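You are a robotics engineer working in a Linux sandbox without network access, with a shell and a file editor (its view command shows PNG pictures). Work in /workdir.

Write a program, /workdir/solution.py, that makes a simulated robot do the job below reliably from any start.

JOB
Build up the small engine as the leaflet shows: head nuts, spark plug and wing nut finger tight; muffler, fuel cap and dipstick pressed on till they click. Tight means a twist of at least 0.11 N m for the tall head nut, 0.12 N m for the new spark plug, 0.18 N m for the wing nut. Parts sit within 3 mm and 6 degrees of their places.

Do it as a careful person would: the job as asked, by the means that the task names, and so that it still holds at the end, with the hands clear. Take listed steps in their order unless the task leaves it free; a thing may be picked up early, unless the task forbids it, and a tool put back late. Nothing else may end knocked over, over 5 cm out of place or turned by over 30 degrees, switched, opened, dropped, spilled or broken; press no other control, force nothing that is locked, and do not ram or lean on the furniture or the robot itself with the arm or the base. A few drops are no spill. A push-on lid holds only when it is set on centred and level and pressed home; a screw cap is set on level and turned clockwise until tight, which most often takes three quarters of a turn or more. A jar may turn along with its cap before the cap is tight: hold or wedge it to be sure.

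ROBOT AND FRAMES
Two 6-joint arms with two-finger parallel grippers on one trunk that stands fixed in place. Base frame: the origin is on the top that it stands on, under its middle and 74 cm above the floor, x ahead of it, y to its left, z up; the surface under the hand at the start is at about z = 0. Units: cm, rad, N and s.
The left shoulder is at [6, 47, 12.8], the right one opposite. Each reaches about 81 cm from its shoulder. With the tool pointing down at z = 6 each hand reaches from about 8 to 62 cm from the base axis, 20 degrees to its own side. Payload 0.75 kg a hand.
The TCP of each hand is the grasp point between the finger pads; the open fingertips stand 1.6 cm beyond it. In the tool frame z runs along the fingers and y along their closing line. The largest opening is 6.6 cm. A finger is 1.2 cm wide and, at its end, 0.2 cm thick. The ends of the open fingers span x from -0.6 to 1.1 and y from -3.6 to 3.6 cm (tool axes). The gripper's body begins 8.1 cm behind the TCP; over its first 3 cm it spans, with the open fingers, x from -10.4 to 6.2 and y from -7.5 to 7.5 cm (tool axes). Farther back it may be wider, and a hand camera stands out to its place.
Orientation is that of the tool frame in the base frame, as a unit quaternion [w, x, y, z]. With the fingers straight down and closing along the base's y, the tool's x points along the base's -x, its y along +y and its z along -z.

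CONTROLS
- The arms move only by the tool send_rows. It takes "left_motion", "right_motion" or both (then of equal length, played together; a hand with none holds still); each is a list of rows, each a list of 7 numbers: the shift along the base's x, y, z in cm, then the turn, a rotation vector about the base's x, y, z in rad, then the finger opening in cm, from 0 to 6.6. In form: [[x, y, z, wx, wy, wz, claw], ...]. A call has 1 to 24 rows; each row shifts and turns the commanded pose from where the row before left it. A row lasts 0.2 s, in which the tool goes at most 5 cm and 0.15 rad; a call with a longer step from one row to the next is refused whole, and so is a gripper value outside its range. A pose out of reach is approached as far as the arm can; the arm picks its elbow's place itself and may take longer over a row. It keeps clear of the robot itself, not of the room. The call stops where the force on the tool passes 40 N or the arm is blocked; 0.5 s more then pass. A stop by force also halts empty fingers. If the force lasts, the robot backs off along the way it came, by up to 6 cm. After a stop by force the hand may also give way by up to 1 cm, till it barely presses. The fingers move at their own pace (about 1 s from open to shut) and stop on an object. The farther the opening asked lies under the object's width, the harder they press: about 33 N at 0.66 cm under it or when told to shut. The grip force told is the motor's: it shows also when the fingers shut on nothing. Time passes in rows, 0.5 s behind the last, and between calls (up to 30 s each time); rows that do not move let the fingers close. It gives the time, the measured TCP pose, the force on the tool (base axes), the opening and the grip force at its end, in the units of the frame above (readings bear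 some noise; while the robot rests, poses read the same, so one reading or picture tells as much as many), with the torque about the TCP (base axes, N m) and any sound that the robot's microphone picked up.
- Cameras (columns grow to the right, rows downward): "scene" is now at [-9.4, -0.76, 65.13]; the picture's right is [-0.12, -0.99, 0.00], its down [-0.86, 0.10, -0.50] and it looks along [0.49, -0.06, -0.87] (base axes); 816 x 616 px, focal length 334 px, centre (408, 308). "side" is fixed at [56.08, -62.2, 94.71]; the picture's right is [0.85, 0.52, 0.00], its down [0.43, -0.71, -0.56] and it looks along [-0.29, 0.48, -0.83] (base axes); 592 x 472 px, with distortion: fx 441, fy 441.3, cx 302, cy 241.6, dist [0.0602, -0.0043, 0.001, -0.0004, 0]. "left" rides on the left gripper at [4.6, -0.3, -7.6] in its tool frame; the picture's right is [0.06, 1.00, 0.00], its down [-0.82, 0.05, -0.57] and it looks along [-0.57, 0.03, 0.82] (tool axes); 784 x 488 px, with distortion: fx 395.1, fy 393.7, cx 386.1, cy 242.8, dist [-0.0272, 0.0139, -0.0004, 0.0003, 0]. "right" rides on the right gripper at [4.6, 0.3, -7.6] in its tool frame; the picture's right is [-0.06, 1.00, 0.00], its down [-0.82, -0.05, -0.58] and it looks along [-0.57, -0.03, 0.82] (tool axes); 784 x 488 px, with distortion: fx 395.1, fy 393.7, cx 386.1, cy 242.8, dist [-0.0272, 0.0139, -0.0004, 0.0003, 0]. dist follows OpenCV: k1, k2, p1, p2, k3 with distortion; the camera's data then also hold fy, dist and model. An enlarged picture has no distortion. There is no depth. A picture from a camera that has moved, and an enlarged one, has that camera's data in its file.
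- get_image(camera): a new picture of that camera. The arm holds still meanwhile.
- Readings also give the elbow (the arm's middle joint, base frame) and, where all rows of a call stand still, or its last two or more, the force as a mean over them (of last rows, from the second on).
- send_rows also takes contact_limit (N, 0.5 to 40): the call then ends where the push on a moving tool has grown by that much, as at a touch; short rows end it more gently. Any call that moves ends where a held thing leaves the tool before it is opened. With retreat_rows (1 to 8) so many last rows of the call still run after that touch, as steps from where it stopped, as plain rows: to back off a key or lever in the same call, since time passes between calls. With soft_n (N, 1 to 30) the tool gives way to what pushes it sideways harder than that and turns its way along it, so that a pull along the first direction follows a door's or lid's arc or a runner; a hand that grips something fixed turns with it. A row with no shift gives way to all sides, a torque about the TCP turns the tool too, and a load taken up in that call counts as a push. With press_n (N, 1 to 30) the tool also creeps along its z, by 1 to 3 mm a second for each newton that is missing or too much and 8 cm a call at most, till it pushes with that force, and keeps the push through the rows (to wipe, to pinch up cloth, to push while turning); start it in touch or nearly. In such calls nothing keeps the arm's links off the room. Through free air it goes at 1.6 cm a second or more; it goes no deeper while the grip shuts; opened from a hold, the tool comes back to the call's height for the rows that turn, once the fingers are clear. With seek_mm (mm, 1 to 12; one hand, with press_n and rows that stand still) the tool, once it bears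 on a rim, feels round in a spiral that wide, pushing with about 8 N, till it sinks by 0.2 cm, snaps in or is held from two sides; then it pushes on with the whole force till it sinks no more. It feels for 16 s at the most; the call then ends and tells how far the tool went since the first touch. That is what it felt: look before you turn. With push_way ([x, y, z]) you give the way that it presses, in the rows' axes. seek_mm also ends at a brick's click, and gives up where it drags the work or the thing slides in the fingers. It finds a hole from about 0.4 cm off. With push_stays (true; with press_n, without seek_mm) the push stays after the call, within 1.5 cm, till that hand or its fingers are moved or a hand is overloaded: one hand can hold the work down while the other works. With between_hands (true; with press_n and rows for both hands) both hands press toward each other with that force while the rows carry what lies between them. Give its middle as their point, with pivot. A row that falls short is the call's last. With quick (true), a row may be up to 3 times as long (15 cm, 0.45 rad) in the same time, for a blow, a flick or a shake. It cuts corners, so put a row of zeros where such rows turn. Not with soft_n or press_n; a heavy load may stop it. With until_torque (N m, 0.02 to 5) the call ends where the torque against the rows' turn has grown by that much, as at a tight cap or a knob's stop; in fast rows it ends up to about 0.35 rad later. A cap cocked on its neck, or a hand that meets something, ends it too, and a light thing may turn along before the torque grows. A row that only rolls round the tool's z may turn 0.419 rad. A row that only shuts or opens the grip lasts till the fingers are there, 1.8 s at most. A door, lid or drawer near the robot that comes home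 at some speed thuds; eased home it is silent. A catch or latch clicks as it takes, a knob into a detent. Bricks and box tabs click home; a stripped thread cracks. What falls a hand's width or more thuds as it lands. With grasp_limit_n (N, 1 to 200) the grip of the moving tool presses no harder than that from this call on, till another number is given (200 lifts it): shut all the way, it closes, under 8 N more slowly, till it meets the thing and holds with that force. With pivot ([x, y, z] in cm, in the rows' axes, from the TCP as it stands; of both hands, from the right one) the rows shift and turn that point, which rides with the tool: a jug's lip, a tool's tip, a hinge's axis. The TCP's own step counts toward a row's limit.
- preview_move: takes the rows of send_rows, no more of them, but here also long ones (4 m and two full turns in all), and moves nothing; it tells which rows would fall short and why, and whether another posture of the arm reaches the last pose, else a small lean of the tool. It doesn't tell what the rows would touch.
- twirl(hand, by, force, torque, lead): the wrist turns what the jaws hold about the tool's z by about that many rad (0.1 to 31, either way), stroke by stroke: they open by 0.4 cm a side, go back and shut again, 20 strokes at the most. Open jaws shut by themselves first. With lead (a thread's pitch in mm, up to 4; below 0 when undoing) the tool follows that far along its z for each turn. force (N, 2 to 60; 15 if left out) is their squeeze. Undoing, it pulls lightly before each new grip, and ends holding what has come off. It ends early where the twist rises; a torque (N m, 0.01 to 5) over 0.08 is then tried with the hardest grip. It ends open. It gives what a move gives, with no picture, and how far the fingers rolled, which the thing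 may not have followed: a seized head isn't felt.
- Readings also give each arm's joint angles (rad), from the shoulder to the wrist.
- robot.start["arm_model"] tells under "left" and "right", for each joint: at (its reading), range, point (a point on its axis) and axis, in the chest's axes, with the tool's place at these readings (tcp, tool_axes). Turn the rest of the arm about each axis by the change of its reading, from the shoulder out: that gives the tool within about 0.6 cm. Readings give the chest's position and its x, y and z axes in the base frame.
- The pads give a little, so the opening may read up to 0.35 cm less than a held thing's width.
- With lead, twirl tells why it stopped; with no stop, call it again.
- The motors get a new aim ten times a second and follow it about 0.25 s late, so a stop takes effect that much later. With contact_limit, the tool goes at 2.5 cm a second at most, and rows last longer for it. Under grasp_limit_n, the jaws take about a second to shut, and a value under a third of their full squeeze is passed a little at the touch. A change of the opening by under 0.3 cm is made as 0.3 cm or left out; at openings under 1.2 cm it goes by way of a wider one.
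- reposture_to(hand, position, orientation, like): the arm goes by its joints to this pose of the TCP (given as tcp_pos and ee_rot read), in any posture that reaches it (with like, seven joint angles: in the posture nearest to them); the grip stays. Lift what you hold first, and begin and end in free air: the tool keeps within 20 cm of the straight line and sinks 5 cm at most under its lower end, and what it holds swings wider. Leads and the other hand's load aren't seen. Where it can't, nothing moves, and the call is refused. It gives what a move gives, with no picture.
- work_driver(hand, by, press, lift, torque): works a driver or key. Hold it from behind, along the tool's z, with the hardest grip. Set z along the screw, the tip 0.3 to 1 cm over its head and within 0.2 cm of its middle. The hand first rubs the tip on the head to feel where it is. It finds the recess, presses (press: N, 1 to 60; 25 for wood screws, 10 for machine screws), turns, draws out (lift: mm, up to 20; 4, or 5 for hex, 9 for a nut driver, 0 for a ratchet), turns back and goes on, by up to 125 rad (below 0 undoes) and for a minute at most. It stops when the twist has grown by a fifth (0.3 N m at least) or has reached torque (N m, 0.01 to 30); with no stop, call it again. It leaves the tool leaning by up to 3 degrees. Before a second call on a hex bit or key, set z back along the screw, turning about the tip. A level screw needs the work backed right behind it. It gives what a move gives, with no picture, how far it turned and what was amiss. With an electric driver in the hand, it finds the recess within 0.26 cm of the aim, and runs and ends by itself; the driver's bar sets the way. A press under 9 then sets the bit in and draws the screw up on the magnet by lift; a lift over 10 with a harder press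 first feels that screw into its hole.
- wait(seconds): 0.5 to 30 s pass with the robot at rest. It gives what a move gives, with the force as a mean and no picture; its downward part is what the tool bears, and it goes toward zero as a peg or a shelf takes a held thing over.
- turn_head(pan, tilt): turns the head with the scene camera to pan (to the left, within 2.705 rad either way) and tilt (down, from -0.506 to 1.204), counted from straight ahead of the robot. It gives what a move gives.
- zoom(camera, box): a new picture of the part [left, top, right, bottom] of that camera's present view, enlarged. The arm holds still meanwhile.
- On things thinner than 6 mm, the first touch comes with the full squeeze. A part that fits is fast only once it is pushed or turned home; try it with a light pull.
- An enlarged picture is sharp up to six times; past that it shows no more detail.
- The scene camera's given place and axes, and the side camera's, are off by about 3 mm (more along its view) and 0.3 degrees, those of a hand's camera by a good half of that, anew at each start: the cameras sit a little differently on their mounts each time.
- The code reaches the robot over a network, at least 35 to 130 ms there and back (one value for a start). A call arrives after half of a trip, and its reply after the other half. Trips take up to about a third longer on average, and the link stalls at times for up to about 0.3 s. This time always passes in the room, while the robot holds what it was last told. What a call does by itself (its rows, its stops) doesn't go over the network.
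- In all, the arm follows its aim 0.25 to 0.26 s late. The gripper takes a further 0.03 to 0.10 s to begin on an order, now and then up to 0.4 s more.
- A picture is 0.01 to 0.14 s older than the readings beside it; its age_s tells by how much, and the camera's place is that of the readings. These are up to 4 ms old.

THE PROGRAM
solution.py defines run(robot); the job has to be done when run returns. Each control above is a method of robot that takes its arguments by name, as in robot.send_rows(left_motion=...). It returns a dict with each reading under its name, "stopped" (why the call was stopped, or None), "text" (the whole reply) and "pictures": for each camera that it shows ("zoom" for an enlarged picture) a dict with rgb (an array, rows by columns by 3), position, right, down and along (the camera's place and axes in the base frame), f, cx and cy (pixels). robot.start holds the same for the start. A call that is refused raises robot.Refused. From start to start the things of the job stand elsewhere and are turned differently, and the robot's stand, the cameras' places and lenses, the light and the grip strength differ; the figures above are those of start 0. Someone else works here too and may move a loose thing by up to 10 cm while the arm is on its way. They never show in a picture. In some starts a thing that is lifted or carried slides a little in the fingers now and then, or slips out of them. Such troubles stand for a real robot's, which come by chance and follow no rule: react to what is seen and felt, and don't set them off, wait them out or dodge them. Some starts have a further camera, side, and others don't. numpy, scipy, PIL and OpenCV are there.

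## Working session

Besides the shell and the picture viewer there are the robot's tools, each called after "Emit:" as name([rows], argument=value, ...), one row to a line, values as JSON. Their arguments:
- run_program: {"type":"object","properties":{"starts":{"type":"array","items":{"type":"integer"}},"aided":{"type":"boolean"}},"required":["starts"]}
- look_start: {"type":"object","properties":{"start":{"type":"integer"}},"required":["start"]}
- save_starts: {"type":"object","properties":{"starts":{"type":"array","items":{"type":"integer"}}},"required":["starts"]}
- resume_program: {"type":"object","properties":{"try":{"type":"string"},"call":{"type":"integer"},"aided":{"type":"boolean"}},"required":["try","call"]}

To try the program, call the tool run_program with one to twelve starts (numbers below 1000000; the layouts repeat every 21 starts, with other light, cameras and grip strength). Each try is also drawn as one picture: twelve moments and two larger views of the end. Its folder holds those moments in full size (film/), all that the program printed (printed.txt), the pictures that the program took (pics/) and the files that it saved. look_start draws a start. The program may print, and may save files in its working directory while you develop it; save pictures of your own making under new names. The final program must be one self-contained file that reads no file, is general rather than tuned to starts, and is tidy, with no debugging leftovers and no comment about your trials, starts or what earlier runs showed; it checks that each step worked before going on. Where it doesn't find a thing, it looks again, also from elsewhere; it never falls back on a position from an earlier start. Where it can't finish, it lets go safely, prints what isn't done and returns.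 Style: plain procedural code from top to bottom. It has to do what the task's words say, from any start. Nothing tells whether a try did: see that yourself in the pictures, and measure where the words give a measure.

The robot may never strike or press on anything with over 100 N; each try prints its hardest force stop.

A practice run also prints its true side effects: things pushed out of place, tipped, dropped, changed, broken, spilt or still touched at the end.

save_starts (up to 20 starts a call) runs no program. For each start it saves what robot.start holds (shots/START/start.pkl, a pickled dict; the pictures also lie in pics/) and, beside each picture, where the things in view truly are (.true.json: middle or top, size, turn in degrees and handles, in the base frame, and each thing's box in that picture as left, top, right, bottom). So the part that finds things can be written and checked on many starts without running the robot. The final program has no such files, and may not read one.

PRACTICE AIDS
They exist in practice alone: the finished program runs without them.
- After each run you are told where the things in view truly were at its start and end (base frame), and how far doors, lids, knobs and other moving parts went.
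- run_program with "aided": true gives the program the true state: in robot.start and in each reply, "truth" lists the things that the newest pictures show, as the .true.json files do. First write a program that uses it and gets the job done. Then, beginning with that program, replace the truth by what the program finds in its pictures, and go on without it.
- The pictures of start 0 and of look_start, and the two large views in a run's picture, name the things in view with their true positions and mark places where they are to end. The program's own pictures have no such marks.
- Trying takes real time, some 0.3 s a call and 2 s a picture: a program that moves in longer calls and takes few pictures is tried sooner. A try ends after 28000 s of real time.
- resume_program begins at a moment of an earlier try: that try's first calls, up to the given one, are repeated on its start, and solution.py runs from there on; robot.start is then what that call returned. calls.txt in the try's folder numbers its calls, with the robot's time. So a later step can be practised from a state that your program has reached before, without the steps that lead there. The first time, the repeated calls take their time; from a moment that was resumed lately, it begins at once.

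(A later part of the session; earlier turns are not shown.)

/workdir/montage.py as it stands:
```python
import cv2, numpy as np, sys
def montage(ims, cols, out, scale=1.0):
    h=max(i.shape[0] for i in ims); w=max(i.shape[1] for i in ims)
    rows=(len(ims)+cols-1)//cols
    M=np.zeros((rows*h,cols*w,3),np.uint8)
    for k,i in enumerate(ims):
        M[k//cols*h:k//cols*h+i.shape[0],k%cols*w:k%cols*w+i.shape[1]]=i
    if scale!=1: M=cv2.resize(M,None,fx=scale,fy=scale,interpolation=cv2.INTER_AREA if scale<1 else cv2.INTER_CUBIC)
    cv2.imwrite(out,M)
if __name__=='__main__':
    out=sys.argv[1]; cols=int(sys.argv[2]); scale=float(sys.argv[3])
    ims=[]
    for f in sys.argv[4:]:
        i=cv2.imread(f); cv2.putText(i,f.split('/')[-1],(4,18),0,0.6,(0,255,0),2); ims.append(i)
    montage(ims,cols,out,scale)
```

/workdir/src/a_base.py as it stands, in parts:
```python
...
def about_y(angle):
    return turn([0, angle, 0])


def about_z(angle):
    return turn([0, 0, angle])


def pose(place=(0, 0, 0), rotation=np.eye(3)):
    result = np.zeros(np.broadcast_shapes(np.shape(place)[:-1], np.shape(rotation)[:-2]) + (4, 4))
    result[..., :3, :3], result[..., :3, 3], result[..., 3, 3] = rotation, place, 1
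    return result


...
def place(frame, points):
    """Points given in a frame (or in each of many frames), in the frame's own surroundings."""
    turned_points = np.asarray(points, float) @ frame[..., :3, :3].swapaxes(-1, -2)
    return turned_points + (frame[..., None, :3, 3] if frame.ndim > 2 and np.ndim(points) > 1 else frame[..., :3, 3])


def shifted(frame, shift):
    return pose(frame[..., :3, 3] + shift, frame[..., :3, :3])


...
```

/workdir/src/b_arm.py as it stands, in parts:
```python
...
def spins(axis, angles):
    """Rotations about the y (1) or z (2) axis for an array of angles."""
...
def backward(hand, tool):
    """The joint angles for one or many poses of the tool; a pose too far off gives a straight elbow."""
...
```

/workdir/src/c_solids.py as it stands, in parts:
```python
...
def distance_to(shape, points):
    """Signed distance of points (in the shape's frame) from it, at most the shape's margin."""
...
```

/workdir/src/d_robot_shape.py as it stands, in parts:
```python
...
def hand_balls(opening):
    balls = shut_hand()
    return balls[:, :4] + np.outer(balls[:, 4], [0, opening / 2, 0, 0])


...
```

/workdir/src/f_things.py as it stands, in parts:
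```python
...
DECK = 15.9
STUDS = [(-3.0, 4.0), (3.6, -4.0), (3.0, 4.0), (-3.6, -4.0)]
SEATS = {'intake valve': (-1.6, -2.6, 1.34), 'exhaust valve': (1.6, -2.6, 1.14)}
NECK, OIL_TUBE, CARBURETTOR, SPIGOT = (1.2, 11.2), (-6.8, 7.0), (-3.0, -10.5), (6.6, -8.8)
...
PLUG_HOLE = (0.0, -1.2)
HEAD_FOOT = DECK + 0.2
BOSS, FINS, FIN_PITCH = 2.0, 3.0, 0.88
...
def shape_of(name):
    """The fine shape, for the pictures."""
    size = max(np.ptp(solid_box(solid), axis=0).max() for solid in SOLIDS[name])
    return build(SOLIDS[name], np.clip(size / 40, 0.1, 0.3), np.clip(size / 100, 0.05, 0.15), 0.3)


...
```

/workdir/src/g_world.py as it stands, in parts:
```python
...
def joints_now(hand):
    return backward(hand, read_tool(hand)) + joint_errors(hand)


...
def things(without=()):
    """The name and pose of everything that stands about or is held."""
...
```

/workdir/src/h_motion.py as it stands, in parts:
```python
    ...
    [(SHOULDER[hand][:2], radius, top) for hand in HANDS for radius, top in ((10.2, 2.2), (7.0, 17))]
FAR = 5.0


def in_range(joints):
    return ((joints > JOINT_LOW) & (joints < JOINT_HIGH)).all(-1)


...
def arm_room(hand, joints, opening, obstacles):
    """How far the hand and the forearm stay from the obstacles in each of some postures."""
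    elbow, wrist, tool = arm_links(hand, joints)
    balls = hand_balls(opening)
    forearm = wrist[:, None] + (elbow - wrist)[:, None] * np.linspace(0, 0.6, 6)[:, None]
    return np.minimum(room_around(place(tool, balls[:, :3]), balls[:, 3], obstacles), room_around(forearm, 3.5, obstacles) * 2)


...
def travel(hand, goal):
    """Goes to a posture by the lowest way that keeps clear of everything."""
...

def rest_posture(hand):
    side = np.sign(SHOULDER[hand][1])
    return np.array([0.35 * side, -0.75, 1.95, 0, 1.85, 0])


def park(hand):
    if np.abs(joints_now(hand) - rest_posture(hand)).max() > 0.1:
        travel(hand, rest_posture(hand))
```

```bash
cd /workdir; python - <<'EOF'
s=open('/workdir/src/h_motion.py').read()
s=s[:s.index('def rest_posture')]+'''def park(hand):
    if np.abs(joints_now(hand) - REST_POSTURE).max() > 0.1:
        travel(hand, REST_POSTURE)


def take_over(hand):
    """Sends the other arm out of the way."""
    park(HANDS[hand == 'left'])
'''
s=s.replace("FAR = 5.0\n","REST_POSTURE = np.array([0, -0.75, 1.95, 0, 1.85, 0])\nFAR = 5.0\n")
open('/workdir/src/h_motion.py','w').write(s)
EOF
cat >> src/f_things.py <<'EOF'


def kind(seats, entry, let_go, grips, rests, folds=0, spread=0.8, squeeze=200):
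    """What the job needs to know of a kind of part.

    seats: its places on the engine. entry, let_go: how high above the seat it first meets the engine, and is let go.
    grips: (place, heading of the closing line, width, how far out on the fingers). rests: the tilts at which it may lie.
    folds: its symmetry, 0 if round. spread: how far the fingers open to let go. squeeze: the hardest grip that it bears.
    """
    return SimpleNamespace(seats=[pose(seat) for seat in seats], entry=entry, let_go=let_go, grips=grips,
                           rests=rests, folds=folds, spread=spread, squeeze=squeeze)


def across(width, *heights_and_depths):
    return [((0, 0, height), 90, width, depth) for height, depth in heights_and_depths]


KINDS = {
    'intake valve': kind([(*SEATS['intake valve'][:2], DECK - 7)], 6.0, 4.4, across(0.58, (3.4, 1.2), (3.9, 1.2)), [82.3, 180], spread=2.4),
    'exhaust valve': kind([(*SEATS['exhaust valve'][:2], DECK - 7)], 6.0, 4.4, across(0.58, (3.4, 1.2), (3.9, 1.2)), [84, 180], spread=2.0),
    'dowel sleeve': kind([(*stud, DECK - 0.7) for stud in STUDS[:2]], 3.93, 0.4, across(1.2, (1.0, 1.2)), [0, 90]),
    'gasket': kind([(0, 0, DECK)], 3.23, 0.35, [((0, 4.42, 0.1), 90, 1.55, 1.3), ((0, -4.3, 0.1), 90, 1.8, 1.3),
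                                                ((3.52, 1.3, 0.1), 0, 2.35, 1.3), ((-3.52, 1.3, 0.1), 0, 2.35, 1.3)], [0], 1, 0.6, 15),
    'head': kind([(0, 0, HEAD_FOOT)], 3.03, 0.0, across(4.64, (2.7, 1.3)), [0], 1, 0.3),
    'head nut': kind([(*stud, HEAD_FOOT + BOSS) for stud in STUDS], 1.03, 0.4, across(1.73, (1.9, 1.15), (1.9, 0.6)), [0, 97, 180], 6),
    'spark plug': kind([(*PLUG_HOLE, HEAD_FOOT + FINS - 1.3)], 1.3, 0.6, across(2.3, (2.2, 1.1)), [0, 90], 6),
    'pan': kind([(*CARBURETTOR, 14.9)], 5.2, 0.0, across(5.8, (0.8, 1.1)), [0, 180]),
    'element': kind([(*CARBURETTOR, 15.1)], 5.0, 0.0, across(5.1, (3.2, 1.0)), [0, 90], squeeze=15),
    'lid': kind([(*CARBURETTOR, 17.7)], 1.4, 0.0, across(5.8, (0.65, 1.2)), [0, 180]),
    'wing nut': kind([(*CARBURETTOR, 18.9)], 1.2, 0.5, [((0, 0, 1.25), 0, 3.6, 1.15)], [0, 90], 2),
    'strainer': kind([(*NECK, 12.6)], 3.0, 0.5, across(3.4, (3.1, 1.2)), [0, 97, 180], squeeze=15),
    'fuel cap': kind([(*NECK, 14.35)], 1.25, 0.3, across(4.6, (1.1, 1.0)), [0, 180]),
    'dipstick': kind([(*OIL_TUBE, 5.2)], 8.2, 0.4, across(2.32, (9.2, 0.9)), [83]),
    'muffler': kind([(*SPIGOT, 12.7)], 1.7, 0.5, across(4.14, (4.2, 0.7), (5.6, 0.7)), [0, 90, 180]),
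}
EOF
cat > src/i_grasps.py <<'EOF'


# ---------------------------------------------------------------- choosing grasps

SPINS = pose(rotation=spins(2, np.arange(24) * 15 * DEG))
LEANS = np.arange(-180, 180, 7.5) * DEG


def backed(tool, distance):
    return tool @ pose(-UP * distance)


@lru_cache(None)
def grasps_of(name):
    """The ways to hold a part: the tool's pose in the part's frame, the width, and the distance from the part's axis."""
    grasps = []
    for (at, closing, width, depth), lean, flip in product(KINDS[name].grips, LEANS, range(1 + (KINDS[name].folds == 1))):
        tool = backed(pose(at, about_z((closing - 90 + 180 * flip) * DEG) @ about_y(np.pi - lean)), depth)
        if distance_to(shape_of(name), place(tool, hand_balls(width + 0.1)[:, :3])).min() > -0.1:
            grasps.append(SimpleNamespace(tool=tool, width=width, lean=lean, at=np.array(at, float)))
    return grasps


def alike(name, frame, any_spin=False):
    """The poses of a part that come to the same thing."""
    folds = KINDS[name].folds
    return frame @ SPINS[::24 if folds == 1 else 12 if folds == 2 and not any_spin else 1]


def posture_cost(joints):
    """Grows where the arm is stretched, folded, twisted or near a limit."""
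    q = np.moveaxis(joints, -1, 0)
    cost = 8 * (0.8 - q[2]).clip(0) ** 2 + 4 * (q[2] - 2.6).clip(0) ** 2 + 3 * (0.7 - q[4]).clip(0) ** 2 + \
        0.12 * q[3] ** 2 + 0.03 * q[5] ** 2 + 10 * (np.abs(q[5]) - 2.7).clip(0) ** 2
    return np.where(in_range(joints), cost, np.inf)


def visit_costs(hand, tools):
    """The cost of the postures for each series of poses (series, poses, 4, 4), and those postures."""
    joints = backward(hand, tools)
    smooth = np.abs(np.diff(joints, axis=1)).max((1, 2), initial=0) < 1.0
    return np.where(smooth, posture_cost(joints).max(1), np.inf), joints


def with_room(hand, costs, joints, opening, obstacles, least=0.06):
    """Adds the cost of tight places to those costs."""
    costs, possible = costs.copy(), np.isfinite(costs)
    if possible.any():
        room = arm_room(hand, joints[possible].reshape(-1, 6), opening, obstacles).reshape(possible.sum(), -1).min(1)
        costs[possible] += np.where(room > least, 0.25 / (room.clip(0) + 0.15), np.inf)
    return costs


def open_width(name, grasp):
    return min(grasp.width + (0.3 if name == 'head' else 1.0), 6.6)


def pick_poses(tools):
    return np.stack([backed(tools, 4.5), backed(tools, 2), tools, shifted(tools, UP * 2)], 1)


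def put_poses(tools, rise):
    return np.stack([shifted(tools, UP * rise), shifted(tools, UP * rise / 2), tools, backed(tools, 2.5)], 1)


def plan_move(part, target, rise, hands=HANDS, grasps=None):
    """The best grasp to take a part from where it is to a target pose, to which it comes down by rise."""
    kind, obstacles, options = KINDS[part.name], things([part]), []
    for hand, grasp in product(hands, grasps or grasps_of(part.name)):
        picks, puts = alike(part.name, part.frame) @ grasp.tool, alike(part.name, target, True) @ grasp.tool
        picking, putting = visit_costs(hand, pick_poses(picks)), visit_costs(hand, put_poses(puts, rise))
        awkward = 1.5 * (picks[:, 2, 2] + 1) + 6 * picks[:, 2, 1] ** 2 + 1.5 * (puts[0, 2, 2] + 1) + \
            [sum(norm(tool - bad) < 2.0 for bad in part.failed) * 1.5 for tool in picks[:, :3].reshape(len(picks), -1) * ([4, 4, 4, 1] * 3)]
        picking = np.where((picks[:, 2, 2] < -0.45) & (np.abs(picks[:, 2, 1]) < 0.45), picking[0] + awkward, np.inf), picking[1]
        options.append((picking[0].min() + putting[0].min(), hand, grasp, picks, picking, puts, putting))
    best = SimpleNamespace(cost=np.inf)
    for bound, hand, grasp, picks, picking, puts, putting in sorted(options, key=lambda option: option[0]):
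        if bound + 0.3 >= best.cost:
            break
        pick_costs = with_room(hand, *picking, open_width(part.name, grasp), obstacles)
        if pick_costs.min() + putting[0].min() < best.cost:
            put_costs = with_room(hand, *putting, min(grasp.width + kind.spread, 6.6), obstacles)
            if pick_costs.min() + put_costs.min() < best.cost:
                best = SimpleNamespace(cost=pick_costs.min() + put_costs.min(), hand=hand, grasp=grasp, target=target, rise=rise,
                                       pick=picks[pick_costs.argmin()], put=puts[put_costs.argmin()])
    return best
EOF
cat > devtruth.py <<'EOF'
NAMES={'intake valve':'intake valve','exhaust valve':'exhaust valve','dowel sleeve':'dowel sleeve','copper head gasket':'gasket','cylinder head':'head','tall head nut':'head nut','new spark plug':'spark plug','air cleaner pan':'pan','pleated element':'element','air cleaner lid':'lid','wing nut':'wing nut','tank strainer':'strainer','muffler':'muffler','fuel cap':'fuel cap','dipstick':'dipstick'}
def truth_frame(t):
    n=NAMES.get(t['name'])
    if n is None: return None,None
    sh=shape_of(n); h=sh.high[2]-sh.margin; y=t['yaw']*DEG
    if t['tilt']<45: R=about_z(y+(np.pi/2 if n in('head','gasket') else 0))
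    else: R=about_z(y-np.pi/2)@about_y(t['tilt']*DEG)@about_z(np.pi/2)
    return n,pose(np.array(t['centre'])-R[:,2]*h/2,R)
def truth_parts(k):
    seen={}
    for f in glob.glob(f'/workdir/shots/{k}/pics/*.true.json'):
        for t in json.load(open(f))['things']: seen[(t['name'],tuple(t['centre']))]=t
    return [truth_frame(t) for t in seen.values() if t['name'] in NAMES]
EOF
cat >> dev.py <<'EOF'
exec(open('/workdir/devtruth.py').read())
EOF
cat > t_plan.py <<'EOF'
from dev import *
EXY={1:(32,-2.5),4:(32,7.5),5:(32,-7.5),6:(27,2.5),8:(32,-7.5),10:(32,-7.5),12:(27,2.5),15:(32,-2.5),19:(27,7.5)}
for k in map(int,sys.argv[1:]):
    world.engine=pose((*EXY.get(k,(32,2.5)),0)); world.parts=[SimpleNamespace(name=n,frame=f,hand=None,failed=[]) for n,f in truth_parts(k)]
    world.furniture=[('stand',shifted(p.frame,[0,0,-1.2])) for p in world.parts if p.name=='gasket']+[('rack',pose((*p.frame[:2,3],0))) for p in world.parts if p.name=='spark plug']
    print('start',k)
    for n,K in KINDS.items():
        for p,seat in zip([p for p in world.parts if p.name==n],K.seats):
            t=time.time(); b=plan_move(p,shifted(world.engine@seat,UP*K.let_go),K.entry-K.let_go+1.5)
            print(f'  {n:14s}',p.frame[:2,3].round(),f'{b.cost:.2f}',*((b.hand,round(b.grasp.lean/DEG),backward(b.hand,b.pick).round(1),backward(b.hand,b.put).round(1)) if b.cost<1e9 else ()),round(time.time()-t,2))
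            p.frame=world.engine@seat
EOF
python t_plan.py 0 2 5; python -c "
from dev import *
print({n:len(grasps_of(n)) for n in KINDS})"; grep -o '"name": "\(wing nut\|muffler\)", [^}]*' shots/{0,1,2,4}/pics/*scene*.true.json
```

```text
start 0
  intake valve   [ 36. -14.] inf 0.69
  exhaust valve  [45. -2.] 2.67 right -60 [ 0.6  1.   0.8  0.4  1.4 -1.6] [ 1.3  0.3  1.6 -1.2  1.  -1.4] 0.18
  dowel sleeve   [35. 41.] 0.98 left 0 [-0.2  0.   2.3  0.   0.8 -0.1] [-1.1  0.4  1.2  0.   1.5 -0. ] 0.16
  dowel sleeve   [57. 13.] 1.66 left 15 [-0.6  0.9  0.9 -0.   1.1  0. ] [-1.   0.6  0.9 -0.   1.4  0. ] 0.1
  gasket         [50. 27.] 1.88 left 0 [-0.5  0.5  1.6 -0.   1.   0.9] [-1.1  0.5  1.1 -0.   1.6  0.5] 0.27
  head           [18. 20.] inf 0.01
  head nut       [  8. -23.] 2.84 right -82 [ 1.6 -0.3  2.7 -0.2  0.5  0.6] [ 1.5  0.5  1.4 -1.6  1.2 -1.2] 0.17
  head nut       [ 20. -46.] 2.20 right 52 [-0.1  0.2  2.3  0.1  1.4  0.1] [ 0.7  0.5  1.2  0.9  1.4 -1.6] 0.11
  head nut       [ 29. -22.] 2.36 right 52 [ 1.3  0.2  2.3 -1.   1.  -0.8] [ 1.2  0.3  1.4 -0.6  0.6  0.8] 0.18
  head nut       [ 18. -21.] 2.22 right 52 [ 1.5  0.4  1.9 -0.5  1.4 -0.5] [ 0.9  0.1  1.8  0.9  0.7 -1.2] 0.23
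  spark plug     [ 44. -33.] 1.02 right 15 [ 0.3  0.1  2.   0.   0.7 -0.1] [ 1.1  0.5  0.9 -0.   1.5  0. ] 0.08
  pan            [50.  6.] 1.78 right 30 [ 0.8  1.   0.7  0.1  0.9 -0.3] [ 1.   0.   1.9  0.   0.7 -0. ] 0.14
  element        [10. -0.] 0.36 right -7 [1.4 0.6 1.4 0.1 1.3 0.8] [ 1.1  0.4  1.1 -0.   1.7 -0.3] 0.1
  lid            [ 21. -31.] 0.99 right 0 [ 0.8 -0.2  2.5  0.   0.8 -0.1] [ 1.   0.3  1.2  0.   1.6 -0. ] 0.15
  wing nut       [ 37. -42.] 2.42 right -75 [ 0.   0.   2.4  0.4  0.6 -1.2] [0.6 0.6 1.3 1.2 1.9 1.2] 0.16
  strainer       [20. -1.] 1.01 left -22 [-1.4  0.7  1.2  0.4  1.4  1.2] [-0.9  0.6  1.   0.1  2.   0.1] 0.27
start 2
  intake valve   [ 16. -17.] 2.47 right 68 [ 1.5  0.3  2.  -0.2  1.1 -0.7] [ 1.4  0.2  1.9 -1.6  0.8  2. ] 0.28
  exhaust valve  [  2. -30.] inf 0.23
  dowel sleeve   [23. 50.] 1.01 left 0 [ 0.2 -0.3  2.7  0.   0.8 -0.1] [-1.1  0.4  1.2  0.   1.5 -0. ] 0.16
  gasket         [42. 24.] 2.20 left 0 [-0.6  0.3  1.9  0.   1.  -2.1] [-1.1  0.5  1.1  0.   1.6 -2.7] 0.25
  head           [53.  4.] inf 0.0
  head nut       [ 33. -16.] 2.71 right -75 [ 0.9  0.1  2.2 -0.2  0.4  0.3] [ 1.5  0.5  1.4 -1.4  1.2 -1.3] 0.13
  head nut       [ 44. -42.] 2.41 right 52 [-0.3  0.2  2.3  1.3  0.8  0.9] [ 0.7  0.5  1.2  0.9  1.4 -1.6] 0.2
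  head nut       [ 23. -31.] inf 0.33
  head nut       [ 26. -15.] 2.35 right 52 [ 1.5  0.3  2.2 -1.1  0.9 -0.9] [ 0.9  0.1  1.8  0.9  0.7 -1.2] 0.25
  spark plug     [ 45. -22.] 1.02 right 15 [ 0.6  0.3  1.8 -0.   0.8  0. ] [ 1.1  0.5  0.9 -0.   1.5  0. ] 0.09
  pan            [13.  7.] 0.75 right 0 [ 1.4  0.8  1.   0.   1.3 -0.1] [ 1.   0.3  1.3  0.   1.5 -0.8] 0.13
  element        [ 30. -30.] 0.25 right 0 [ 0.6  0.   2.2 -0.   0.9  0. ] [ 1.   0.3  1.2  0.   1.6 -0. ] 0.05
  lid            [ 32. -49.] 0.99 right 0 [-0.1 -0.   2.4  0.   0.8 -0. ] [ 1.   0.3  1.2  0.   1.6 -0. ] 0.14
  wing nut       [ 40. -38.] 2.44 right 68 [ 0.5  0.4  1.9 -0.3  1.2 -0.8] [ 0.6  0.5  1.3  1.1  1.8 -2. ] 0.14
  strainer       [23. 21.] 0.79 left 7 [-0.9 -0.   2.3 -0.1  0.8  0.9] [-0.9  0.2  1.6 -0.   1.3  0.2] 0.26
  muffler        [50. 40.] 4.00 left -30 [ 0.1  0.2  2.6 -2.5  0.8  2.6] [-1.   0.6  0.8 -0.2  1.2 -2.8] 0.61
start 5
  intake valve   [ 35. -21.] inf 0.18
  exhaust valve  [ 29. -22.] 2.57 right -60 [ 0.6 -0.   2.5  0.7  0.5 -1.4] [0.6 0.6 1.2 0.9 1.9 1.1] 0.18
  dowel sleeve   [21.  8.] 1.10 right 0 [ 1.3  0.9  0.8  0.   1.4 -0.8] [ 1.1  0.5  1.  -0.   1.6  0.3] 0.31
  dowel sleeve   [20.  4.] 1.29 right -7 [ 1.3  0.7  1.3 -0.1  1.2 -1.9] [0.9 0.5 1.1 0.  1.7 0.1] 0.24
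  gasket         [40. 25.] inf 0.2
  head           [20. 33.] inf 0.0
  head nut       [12. -9.] 2.50 right -75 [ 1.2  0.1  2.2  0.5  0.6 -1.3] [ 1.5  0.7  1.  -1.2  1.9 -1.3] 0.21
  head nut       [ 19. -13.] inf 0.24
  head nut       [ 44. -54.] 2.89 right -75 [-0.3  0.1  2.3  0.3  0.4 -0.6] [0.6 0.7 1.1 1.3 1.7 1.3] 0.26
  head nut       [ 15. -36.] 2.30 right 60 [0.4 0.1 2.4 0.3 1.2 0.3] [ 1.4  0.5  1.2 -0.9  2.   2. ] 0.16
  spark plug     [ 38. -38.] 0.73 right 0 [ 0.3  0.1  2.1 -0.   1.   0. ] [ 1.   0.4  1.1  0.   1.7 -0.1] 0.13
  pan            [49. -1.] 1.19 right 15 [ 0.8  1.   0.7  0.1  1.2 -0.3] [ 0.9 -0.1  1.9 -0.   1.1  0.1] 0.1
  element        [ 19. -24.] 0.28 right 0 [ 1.1 -0.1  2.4  0.   0.9 -0.3] [ 0.9  0.   1.6 -0.   1.5  0.1] 0.05
  lid            [ 24. -55.] 0.99 right 0 [-0.4 -0.2  2.6  0.   0.8 -0.1] [ 0.9  0.   1.6 -0.   1.5  0.1] 0.16
  wing nut       [ 35. -52.] 2.39 right -75 [-0.4 -0.   2.4  0.4  0.7 -1.5] [0.4 0.4 1.6 1.  2.  1. ] 0.19
  strainer       [63.  9.] 1.18 left 30 [-0.6  1.   0.7  0.   0.9 -0.1] [-1.   0.2  1.6 -0.   0.8  0.1] 0.05
{'intake valve': 79, 'exhaust valve': 84, 'dowel sleeve': 48, 'gasket': 384, 'head': 0, 'head nut': 96, 'spark plug': 48, 'pan': 48, 'element': 48, 'lid': 48, 'wing nut': 48, 'strainer': 48, 'fuel cap': 48, 'dipstick': 48, 'muffler': 96}
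shots/0/pics/000_scene.true.json:"name": "wing nut", "centre": [36.3, -42.3, 0.8], "size": [3.6, 1.5, 2.0], "yaw": -38.0, "tilt": 90, "foot_top_z": [0.0, 1.5], "box": [548, 254, 560, 265]
shots/1/pics/000_scene.true.json:"name": "wing nut", "centre": [36.4, -27.0, 0.8], "size": [3.6, 1.5, 2.0], "yaw": 129.0, "tilt": 90, "foot_top_z": [0.0, 1.5], "box": [435, 220, 446, 231]
shots/1/pics/000_scene.true.json:"name": "muffler", "centre": [54.9, 25.7, 2.1], "size": [4.2, 4.2, 7.5], "yaw": -158.0, "tilt": 90, "foot_top_z": [0.0, 4.2], "box": [208, 206, 235, 234]
shots/2/pics/000_scene.true.json:"name": "wing nut", "centre": [39.9, -36.8, 0.8], "size": [3.6, 1.5, 2.0], "yaw": 173.0, "tilt": 90, "foot_top_z": [0.0, 1.5], "box": [574, 255, 587, 270]
shots/2/pics/000_scene.true.json:"name": "muffler", "centre": [46.3, 40.7, 2.1], "size": [4.2, 4.2, 7.5], "yaw": -106.0, "tilt": 90, "foot_top_z": [0.0, 4.2], "box": [171, 230, 215, 255]
shots/4/pics/000_scene.true.json:"name": "wing nut", "centre": [28.2, -16.0, 0.8], "size": [3.6, 1.5, 2.0], "yaw": -71.0, "tilt": 90, "foot_top_z": [0.0, 1.5], "box": [504, 307, 520, 317]
```

```bash
cd /workdir && ls -la . src runs && wc -l src/*.py
```

```text
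.:
total 140
drwxr-xr-x  9 agent agent 4096 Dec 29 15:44 .
drwxr-xr-x 22 root  root  4096 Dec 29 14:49 ..
drwxr-xr-x  2 agent agent 4096 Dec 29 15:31 __pycache__
-rw-r--r--  1 agent agent  628 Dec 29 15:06 an1.py
-rw-r--r--  1 agent agent  568 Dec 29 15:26 an2.py
-rw-r--r--  1 agent agent  423 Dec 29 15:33 an3.py
-rw-r--r--  1 agent agent  543 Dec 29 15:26 arm1.py
-rw-r--r--  1 agent agent 1880 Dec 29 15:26 arm2.py
-rw-r--r--  1 agent agent 1555 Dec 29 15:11 cam.py
-rw-r--r--  1 agent agent 1261 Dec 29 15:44 dev.py
-rw-r--r--  1 agent agent  996 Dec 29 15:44 devtruth.py
-rw-r--r--  1 agent agent 4946 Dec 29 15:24 eng.pkl
-rw-r--r--  1 agent agent 2669 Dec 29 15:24 eng.py
-rw-r--r--  1 agent agent 1023 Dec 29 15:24 eng2.py
-rw-r--r--  1 agent agent 4678 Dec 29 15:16 lib.py
-rw-r--r--  1 agent agent  438 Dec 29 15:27 ls1.py
-rw-r--r--  1 agent agent  537 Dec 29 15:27 m1.py
-rw-r--r--  1 agent agent  717 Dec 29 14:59 montage.py
-rw-r--r--  1 agent agent 3637 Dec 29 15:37 parts1.py
-rw-r--r--  1 agent agent 1447 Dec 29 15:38 parts2.py
-rw-r--r--  1 agent agent 2114 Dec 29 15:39 parts3.py
-rw-r--r--  1 agent agent 2925 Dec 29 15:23 pfit.py
drwxr-xr-x  2 agent agent 4096 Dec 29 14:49 pics
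drwxr-xr-x 11 agent agent 4096 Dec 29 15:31 runs
drwxr-xr-x 22 agent agent 4096 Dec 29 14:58 shots
-rw-r--r--  1 agent agent 1827 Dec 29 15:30 solution.py
drwxr-xr-x  2 agent agent 4096 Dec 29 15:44 src
drwxr-xr-x  3 agent agent 4096 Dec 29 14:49 start0
-rw-r--r--  1 agent agent  713 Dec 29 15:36 t_eng.py
-rw-r--r--  1 agent agent  383 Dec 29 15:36 t_eng2.py
-rw-r--r--  1 agent agent  968 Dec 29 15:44 t_plan.py
drwxr-xr-x  2 agent agent 4096 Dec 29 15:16 v

runs:
total 44
drwxr-xr-x 11 agent agent 4096 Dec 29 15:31 .
drwxr-xr-x  9 agent agent 4096 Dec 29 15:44 ..
drwxr-xr-x  4 agent agent 4096 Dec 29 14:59 002_start0
drwxr-xr-x  4 agent agent 4096 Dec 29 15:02 003_start0
drwxr-xr-x  4 agent agent 4096 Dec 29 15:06 004_start0
drwxr-xr-x  4 agent agent 4096 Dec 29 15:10 005_start0
drwxr-xr-x  4 agent agent 4096 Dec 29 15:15 006_start2
drwxr-xr-x  4 agent agent 4096 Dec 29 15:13 006_start7
drwxr-xr-x  4 agent agent 4096 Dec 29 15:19 007_start15
drwxr-xr-x  4 agent agent 4096 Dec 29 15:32 008_start0
drwxr-xr-x  4 agent agent 4096 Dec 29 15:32 008_start3

src:
total 80
drwxr-xr-x 2 agent agent  4096 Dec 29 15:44 .
drwxr-xr-x 9 agent agent  4096 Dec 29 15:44 ..
-rw-r--r-- 1 agent agent  2763 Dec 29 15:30 a_base.py
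-rw-r--r-- 1 agent agent  2073 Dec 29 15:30 b_arm.py
-rw-r--r-- 1 agent agent  7425 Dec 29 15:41 c_solids.py
-rw-r--r-- 1 agent agent  2625 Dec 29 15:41 d_robot_shape.py
-rw-r--r-- 1 agent agent 11800 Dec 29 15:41 e_vision.py
-rw-r--r-- 1 agent agent  8870 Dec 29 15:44 f_things.py
-rw-r--r-- 1 agent agent  5837 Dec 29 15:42 g_world.py
-rw-r--r-- 1 agent agent  9256 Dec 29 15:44 h_motion.py
-rw-r--r-- 1 agent agent  4352 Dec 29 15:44 i_grasps.py
   96 src/a_base.py
   43 src/b_arm.py
  145 src/c_solids.py
   54 src/d_robot_shape.py
  234 src/e_vision.py
  145 src/f_things.py
  132 src/g_world.py
  199 src/h_motion.py
   86 src/i_grasps.py
 1134 total
```

```bash
cd /workdir && cat src/a_base.py src/b_arm.py src/c_solids.py src/d_robot_shape.py
```

```text
"""Builds up the small engine as its leaflet shows.

Every thing is described by a few simple solids. Their edges are fitted to the pictures, which tells
where the engine and the parts are, where the hands truly stand and how a part sits in the fingers.
The same solids serve to choose grasps and paths that touch nothing else. Units: cm, rad, N.
"""
from functools import lru_cache
from itertools import product
from types import SimpleNamespace

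import cv2
import numpy as np
from scipy.ndimage import map_coordinates
from scipy.spatial import ConvexHull
from scipy.spatial.transform import Rotation

DEG = np.pi / 180
UP = np.array([0.0, 0.0, 1.0])
norm = np.linalg.norm


# ---------------------------------------------------------------- poses

def turn(vector):
    return cv2.Rodrigues(np.asarray(vector, float))[0]


def turn_vector(rotation):
    return Rotation.from_matrix(rotation).as_rotvec()


def about_x(angle):
    return turn([angle, 0, 0])


def about_y(angle):
    return turn([0, angle, 0])


def about_z(angle):
    return turn([0, 0, angle])


def pose(place=(0, 0, 0), rotation=np.eye(3)):
    result = np.zeros(np.broadcast_shapes(np.shape(place)[:-1], np.shape(rotation)[:-2]) + (4, 4))
    result[..., :3, :3], result[..., :3, 3], result[..., 3, 3] = rotation, place, 1
    return result


def inverse(frame):
    back = frame[..., :3, :3].swapaxes(-1, -2)
    return pose(-(back @ frame[..., :3, 3:])[..., 0], back)


def place(frame, points):
    """Points given in a frame (or in each of many frames), in the frame's own surroundings."""
    turned_points = np.asarray(points, float) @ frame[..., :3, :3].swapaxes(-1, -2)
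    return turned_points + (frame[..., None, :3, 3] if frame.ndim > 2 and np.ndim(points) > 1 else frame[..., :3, 3])


def shifted(frame, shift):
    return pose(frame[..., :3, 3] + shift, frame[..., :3, :3])


def turned(frame, vector, pivot):
    rotation = turn(vector)
    return pose(pivot + rotation @ (frame[:3, 3] - pivot), rotation @ frame[:3, :3])


def difference(start, end):
    """The shift and the turn that lead from one pose to another."""
    return np.r_[end[:3, 3] - start[:3, 3], turn_vector(end[:3, :3] @ start[:3, :3].T)]


def unit(vectors):
    return vectors / np.maximum(norm(vectors, axis=-1, keepdims=True), 1e-9)


def wrapped(angle, period=2 * np.pi):
    return (angle + period / 2) % period - period / 2


def heading(vector):
    return np.arctan2(vector[1], vector[0])


def tilt(frame):
    return np.arccos(np.clip(frame[2, 2], -1, 1))


def along(direction, origin=(0, 0, 0)):
    """A frame whose z points along the direction."""
    direction = unit(np.asarray(direction, float))
    return pose(origin, about_z(heading(direction)) @ about_y(np.arccos(direction[2])))




# ---------------------------------------------------------------- the arms' geometry

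HANDS = ('left', 'right')
SHOULDER = {'left': np.array([6.0, 47.0, 12.8]), 'right': np.array([6.0, -47.0, 12.8])}
UPPER_ARM, ELBOW_BEND, FOREARM, HAND = np.hypot(30, 5.955), np.arctan2(5.955, 30), 30.0, 19.97


def spins(axis, angles):
    """Rotations about the y (1) or z (2) axis for an array of angles."""
    a, b = (axis + 1) % 3, (axis + 2) % 3
    result = np.zeros(np.shape(angles) + (3, 3))
    result[..., axis, axis] = 1
    result[..., a, a] = result[..., b, b] = np.cos(angles)
    result[..., b, a], result[..., a, b] = np.sin(angles), -np.sin(angles)
    return result


def arm_links(hand, joints):
    """The elbow, the wrist and the tool's pose for one or many sets of joint angles."""
    q = np.moveaxis(np.asarray(joints, float), -1, 0)
    waist = spins(2, q[0])
    elbow = SHOULDER[hand] + (waist @ spins(1, q[1] + ELBOW_BEND))[..., 2] * UPPER_ARM
    forearm = waist @ spins(1, q[1] + q[2])
    wrist = elbow + forearm[..., 2] * FOREARM
    rotation = forearm @ spins(2, q[3]) @ spins(1, q[4]) @ spins(2, q[5])
    return elbow, wrist, pose(wrist + rotation[..., 2] * HAND, rotation)


def forward(hand, joints):
    return arm_links(hand, joints)[2]


def backward(hand, tool):
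    """The joint angles for one or many poses of the tool; a pose too far off gives a straight elbow."""
    x, y, z = np.moveaxis(tool[..., :3, 3] - tool[..., :3, 2] * HAND - SHOULDER[hand], -1, 0)
    bend = np.arccos(np.clip((x * x + y * y + z * z - UPPER_ARM ** 2 - FOREARM ** 2) / (2 * UPPER_ARM * FOREARM), -1, 1))
    waist = np.arctan2(y, x)
    lift = np.arctan2(np.hypot(x, y), z) - np.arctan2(FOREARM * np.sin(bend), UPPER_ARM + FOREARM * np.cos(bend))
    rest = (spins(2, waist) @ spins(1, lift + bend)).swapaxes(-1, -2) @ tool[..., :3, :3]
    return np.stack([waist, lift - ELBOW_BEND, bend + ELBOW_BEND, np.arctan2(rest[..., 1, 2], rest[..., 0, 2]),
                     np.arccos(rest[..., 2, 2].clip(-1, 1)), np.arctan2(rest[..., 2, 1], -rest[..., 2, 0])], -1)
# ---------------------------------------------------------------- solids

def lathe(outline, at=(0, 0), axis=UP, hollow=False, edges=True):
    """A turned solid; its outline of (radius, height) runs from the foot outward, up and back."""
    return SimpleNamespace(outline=np.array(outline, float), span=None, frame=along(axis, (*at, 0)[:3]),
                           hollow=hollow, edges=edges)


def rod(radius, low, high, at=(0, 0), **more):
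    return lathe([(0, low), (radius, low), (radius, high), (0, high)], at, **more)


def pipe(radius, start, end, **more):
    way = np.subtract(end, start)
    return rod(radius, 0, norm(way), start, axis=way, **more)


def ring(radius, height, at=(0, 0)):
    """No more than a circular edge."""
    return lathe([(radius, height), (radius + 1e-3, height)], at)


def prism(outline, low, high, frame=np.eye(4), hollow=False, edges=True):
    return SimpleNamespace(outline=np.array(outline, float), span=(low, high), frame=frame,
                           hollow=hollow, edges=edges)


def polygon(radius, corners, centre=(0, 0), phase=0.0):
    angles = phase + np.arange(corners) * 2 * np.pi / corners
    return np.c_[np.cos(angles), np.sin(angles)] * radius + centre


def oblong(x0, x1, y0, y1, radius=0.0):
    corners = [(x1 - radius, y1 - radius), (x0 + radius, y1 - radius),
               (x0 + radius, y0 + radius), (x1 - radius, y0 + radius)]
    arc = np.linspace(0, np.pi / 2, 6 if radius else 1)
    return np.array([(x + radius * np.cos(k * np.pi / 2 + a), y + radius * np.sin(k * np.pi / 2 + a))
                     for k, (x, y) in enumerate(corners) for a in arc])


def outline_distance(outline, u, v, skip_axis):
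    """Signed distance of plane points from a closed outline."""
    nearest, inside = np.full(u.shape, 1e6, np.float32), np.zeros(u.shape, bool)
    for (u0, v0), (u1, v1) in zip(outline.tolist(), np.roll(outline, -1, 0).tolist()):
        du, dv = u1 - u0, v1 - v0
        if dv:
            inside ^= ((v0 > v) != (v1 > v)) & (u < u0 + (v - v0) * du / dv)
        if not (skip_axis and u0 == u1 == 0):
            share = np.clip(((u - u0) * du + (v - v0) * dv) / (du * du + dv * dv + 1e-12), 0, 1)
            nearest = np.minimum(nearest, (u - u0 - share * du) ** 2 + (v - v0 - share * dv) ** 2)
    return np.where(inside, -1, 1) * np.sqrt(nearest)


def solid_distance(solid, points):
    x, y, z = np.moveaxis(place(inverse(solid.frame), points).astype(np.float32), -1, 0)
    if solid.span is None:
        return outline_distance(solid.outline, np.hypot(x, y), z, True)
    side = outline_distance(solid.outline, x, y, False)
    end = np.maximum(solid.span[0] - z, z - solid.span[1])
    return np.minimum(np.maximum(side, end), 0) + np.hypot(np.maximum(side, 0), np.maximum(end, 0))


def solid_box(solid):
    low, high = solid.outline.min(0), solid.outline.max(0)
    spans = [(-high[0], high[0])] * 2 + [(low[1], high[1])] if solid.span is None else \
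        [*zip(low, high), solid.span]
    corners = place(solid.frame, list(product(*spans)))
    return corners.min(0), corners.max(0)


def spread(length, pitch, least=1, most=40):
    count = int(np.clip(round(length / pitch), least, most))
    return (np.arange(count) + 0.5) / count


def solid_edges(solid, pitch):
    """Samples of a solid's creases (point, tangent) and of the lines that may become its contour."""
    creases, flanks = [np.zeros((0, 6))], [np.zeros((0, 16))]
    frame, outline = solid.frame, solid.outline
    ways = np.roll(outline, -1, 0) - outline
    for corner, way, before in zip(outline[len(outline) < 3:], ways, np.roll(ways, 1, 0)):
        sharp = unit(way) @ unit(before) < np.cos(25 * DEG)
        lines = []
        if solid.span is not None:
            lines = [(np.r_[corner, z], np.r_[way, 0]) for z in solid.span]
            lines += [(np.r_[corner, solid.span[0]], UP * np.ptp(solid.span))] * bool(sharp)
        else:
            if sharp and corner[0] > 0:
                angles = 2 * np.pi * spread(2 * np.pi * corner[0], pitch, 12, 48)
                ring = np.c_[np.cos(angles), np.sin(angles), 0 * angles]
                creases.append(np.c_[place(frame, ring * corner[0] + UP * corner[1]),
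                                     np.cross(UP, ring) @ frame[:3, :3].T])
            if abs(way[1]) > 0.05 and corner[0] + way[0] / 2 > 0:
                flanks += [np.r_[frame[:3, 3], frame[:3, :3].T.ravel(), corner + share * way,
                                 way[0] / way[1], side][None]
                           for share in spread(norm(way), pitch) for side in (-1, 1)]
        for start, line in lines:
            points = start + spread(norm(line), pitch)[:, None] * line
            creases.append(np.c_[place(frame, points), np.tile(frame[:3, :3] @ unit(line), (len(points), 1))])
    return np.vstack(creases), np.vstack(flanks)


def contour(flanks, eye):
    """Where the turned flanks are grazed by the view from the eye."""
    origin, axes = flanks[:, :3], flanks[:, 3:12].reshape(-1, 3, 3)
    radius, height, slope, side = flanks[:, 12:].T
    x, y, z = np.einsum('nij,nj->in', axes, eye - origin)
    cosine = (radius + slope * (z - height)) / np.maximum(np.hypot(x, y), 1e-6)
    angle = np.arctan2(y, x) + side * np.arccos(np.clip(cosine, -1, 1))
    outward = axes[:, 0] * np.cos(angle)[:, None] + axes[:, 1] * np.sin(angle)[:, None]
    points = origin + outward * radius[:, None] + axes[:, 2] * height[:, None]
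    return np.c_[points, unit(outward * slope[:, None] + axes[:, 2])], np.abs(cosine) < 0.98


def build(solids, pitch, step, margin):
    """A shape: a grid of signed distances from the solids, and the samples of their edges."""
    boxes = [solid_box(solid) for solid in solids]
    low = np.min([box[0] for box in boxes], 0) - margin
    high = np.max([box[1] for box in boxes], 0) + margin
    grid = np.full(np.ceil((high - low) / step).astype(int) + 1, margin, np.float32)
    for solid, box in zip(solids, boxes):
        if len(solid.outline) < 3:
            continue
        first = np.floor((box[0] - margin - low) / step + 1e-6).astype(int)
        last = np.minimum(np.ceil((box[1] + margin - low) / step).astype(int) + 1, grid.shape)
        for x in range(first[0], last[0], 16):
            block = np.s_[x:min(x + 16, last[0]), first[1]:last[1], first[2]:last[2]]
            distance = solid_distance(solid, np.moveaxis(np.mgrid[block], 0, -1) * step + low)
            grid[block] = np.maximum(grid[block], -distance) if solid.hollow else \
                np.minimum(grid[block], distance)
    samples = [solid_edges(solid, pitch) for solid in solids if solid.edges] or [(np.zeros((0, 6)), np.zeros((0, 16)))]
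    return SimpleNamespace(grid=grid, low=low, high=high, step=step, margin=margin, solids=solids,
                           middle=(low + high) / 2, size=norm(high - low - 2 * margin) / 2,
                           creases=np.vstack([s[0] for s in samples]), flanks=np.vstack([s[1] for s in samples]))


def distance_to(shape, points):
    """Signed distance of points (in the shape's frame) from it, at most the shape's margin."""
    cells = (points.reshape(-1, 3) - shape.low) / shape.step
    result = np.full(len(cells), shape.margin, np.float32)
    near = ((cells >= 0) & (cells <= np.array(shape.grid.shape) - 1)).all(1)
    result[near] = map_coordinates(shape.grid, cells[near].T, order=1)
    return result.reshape(points.shape[:-1])


# ---------------------------------------------------------------- the hand's shape (tool frame)

TIP = 1.6
FINGER_SECTIONS = [  # z, x from, x to, inner y, outer y, when shut
    (1.65, -0.55, 0.55, 0.0, 0.2), (-0.2, -1.0, 1.0, 0.05, 0.95), (-3.7, -2.0, 1.95, 0.4, 2.35),
    (-4.6, -2.3, 2.75, 0.45, 2.5), (-5.8, -2.6, 2.75, 0.45, 2.55), (-8.2, -2.0, 2.0, 0.45, 2.55)]
HAND_BLOCKS = [  # rail, motor, camera, bracket
    list(product((-2.0, 2.0), (-7.5, 7.5), (-8.0, -11.2))),
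    list(product((-3.6, 2.9), (-2.4, 2.4), (-9.2, -21.0))),
    [(x, y, z) for x, z in ((5.0, -7.2), (6.2, -8.7), (4.8, -9.7), (2.0, -9.3), (2.0, -8.4)) for y in (-1.3, 1.3)],
    [(x, y, z) for x, z in ((-9.6, -9.9), (-10.6, -12.6), (-6.6, -14.2), (-3.4, -13.4), (-3.4, -11.4))
     for y in (-2.8, 2.8)]]


def hand_pieces(opening):
    """The corners of the convex pieces that the hand is made of."""
    rings = [[(x, y + opening / 2, z) for x in (x0, x1) for y in (y0, y1)] for z, x0, x1, y0, y1 in FINGER_SECTIONS]
    finger = [np.vstack(rings[:2]), np.vstack(rings[1:3]), np.vstack(rings[2:])]
    return [piece * [1, side, 1] for piece in finger for side in (-1, 1)] + [np.array(b) for b in HAND_BLOCKS]


def hull_planes(corners, margin):
    return np.unique(ConvexHull(corners).equations.round(6), axis=0) - [0, 0, 0, margin]




def skin(corners, pitch):
    """Points all over a convex piece."""
    points = [corners]
    for triangle in corners[ConvexHull(corners).simplices]:
        count = int(np.ceil(norm(triangle - np.roll(triangle, 1, 0), axis=1).max() / pitch))
        points.append([(i, j, count - i - j) for i in range(count + 1) for j in range(count + 1 - i)] @ triangle / count)
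    points = np.vstack(points)
    return np.vstack([corners, points[np.unique(np.round(points / pitch), axis=0, return_index=True)[1]]])


@lru_cache(None)
def shut_hand():
    """Balls (x, y, z, radius) that cover the shut hand, and the side to which each moves as it opens."""
    pieces = zip(hand_pieces(0), np.repeat([0.35, 0.6, 1.2, 2.2, 2.2], 2), np.repeat([0, 0, 0.3, 1, 1], 2),
                 [-1, 1] * 3 + [0] * 4)
    return np.vstack([np.c_[points, np.tile([radius, side], (len(points), 1))]
                      for piece, pitch, radius, side in pieces for points in [skin(piece, pitch)]])


def hand_balls(opening):
    balls = shut_hand()
    return balls[:, :4] + np.outer(balls[:, 4], [0, opening / 2, 0, 0])


def link_corners(start, end, half):
    """A box round one of the arm's links."""
    return place(along(end - start, start), list(product((-half, half), (-half, half), (-half, norm(end - start) + half))))
```

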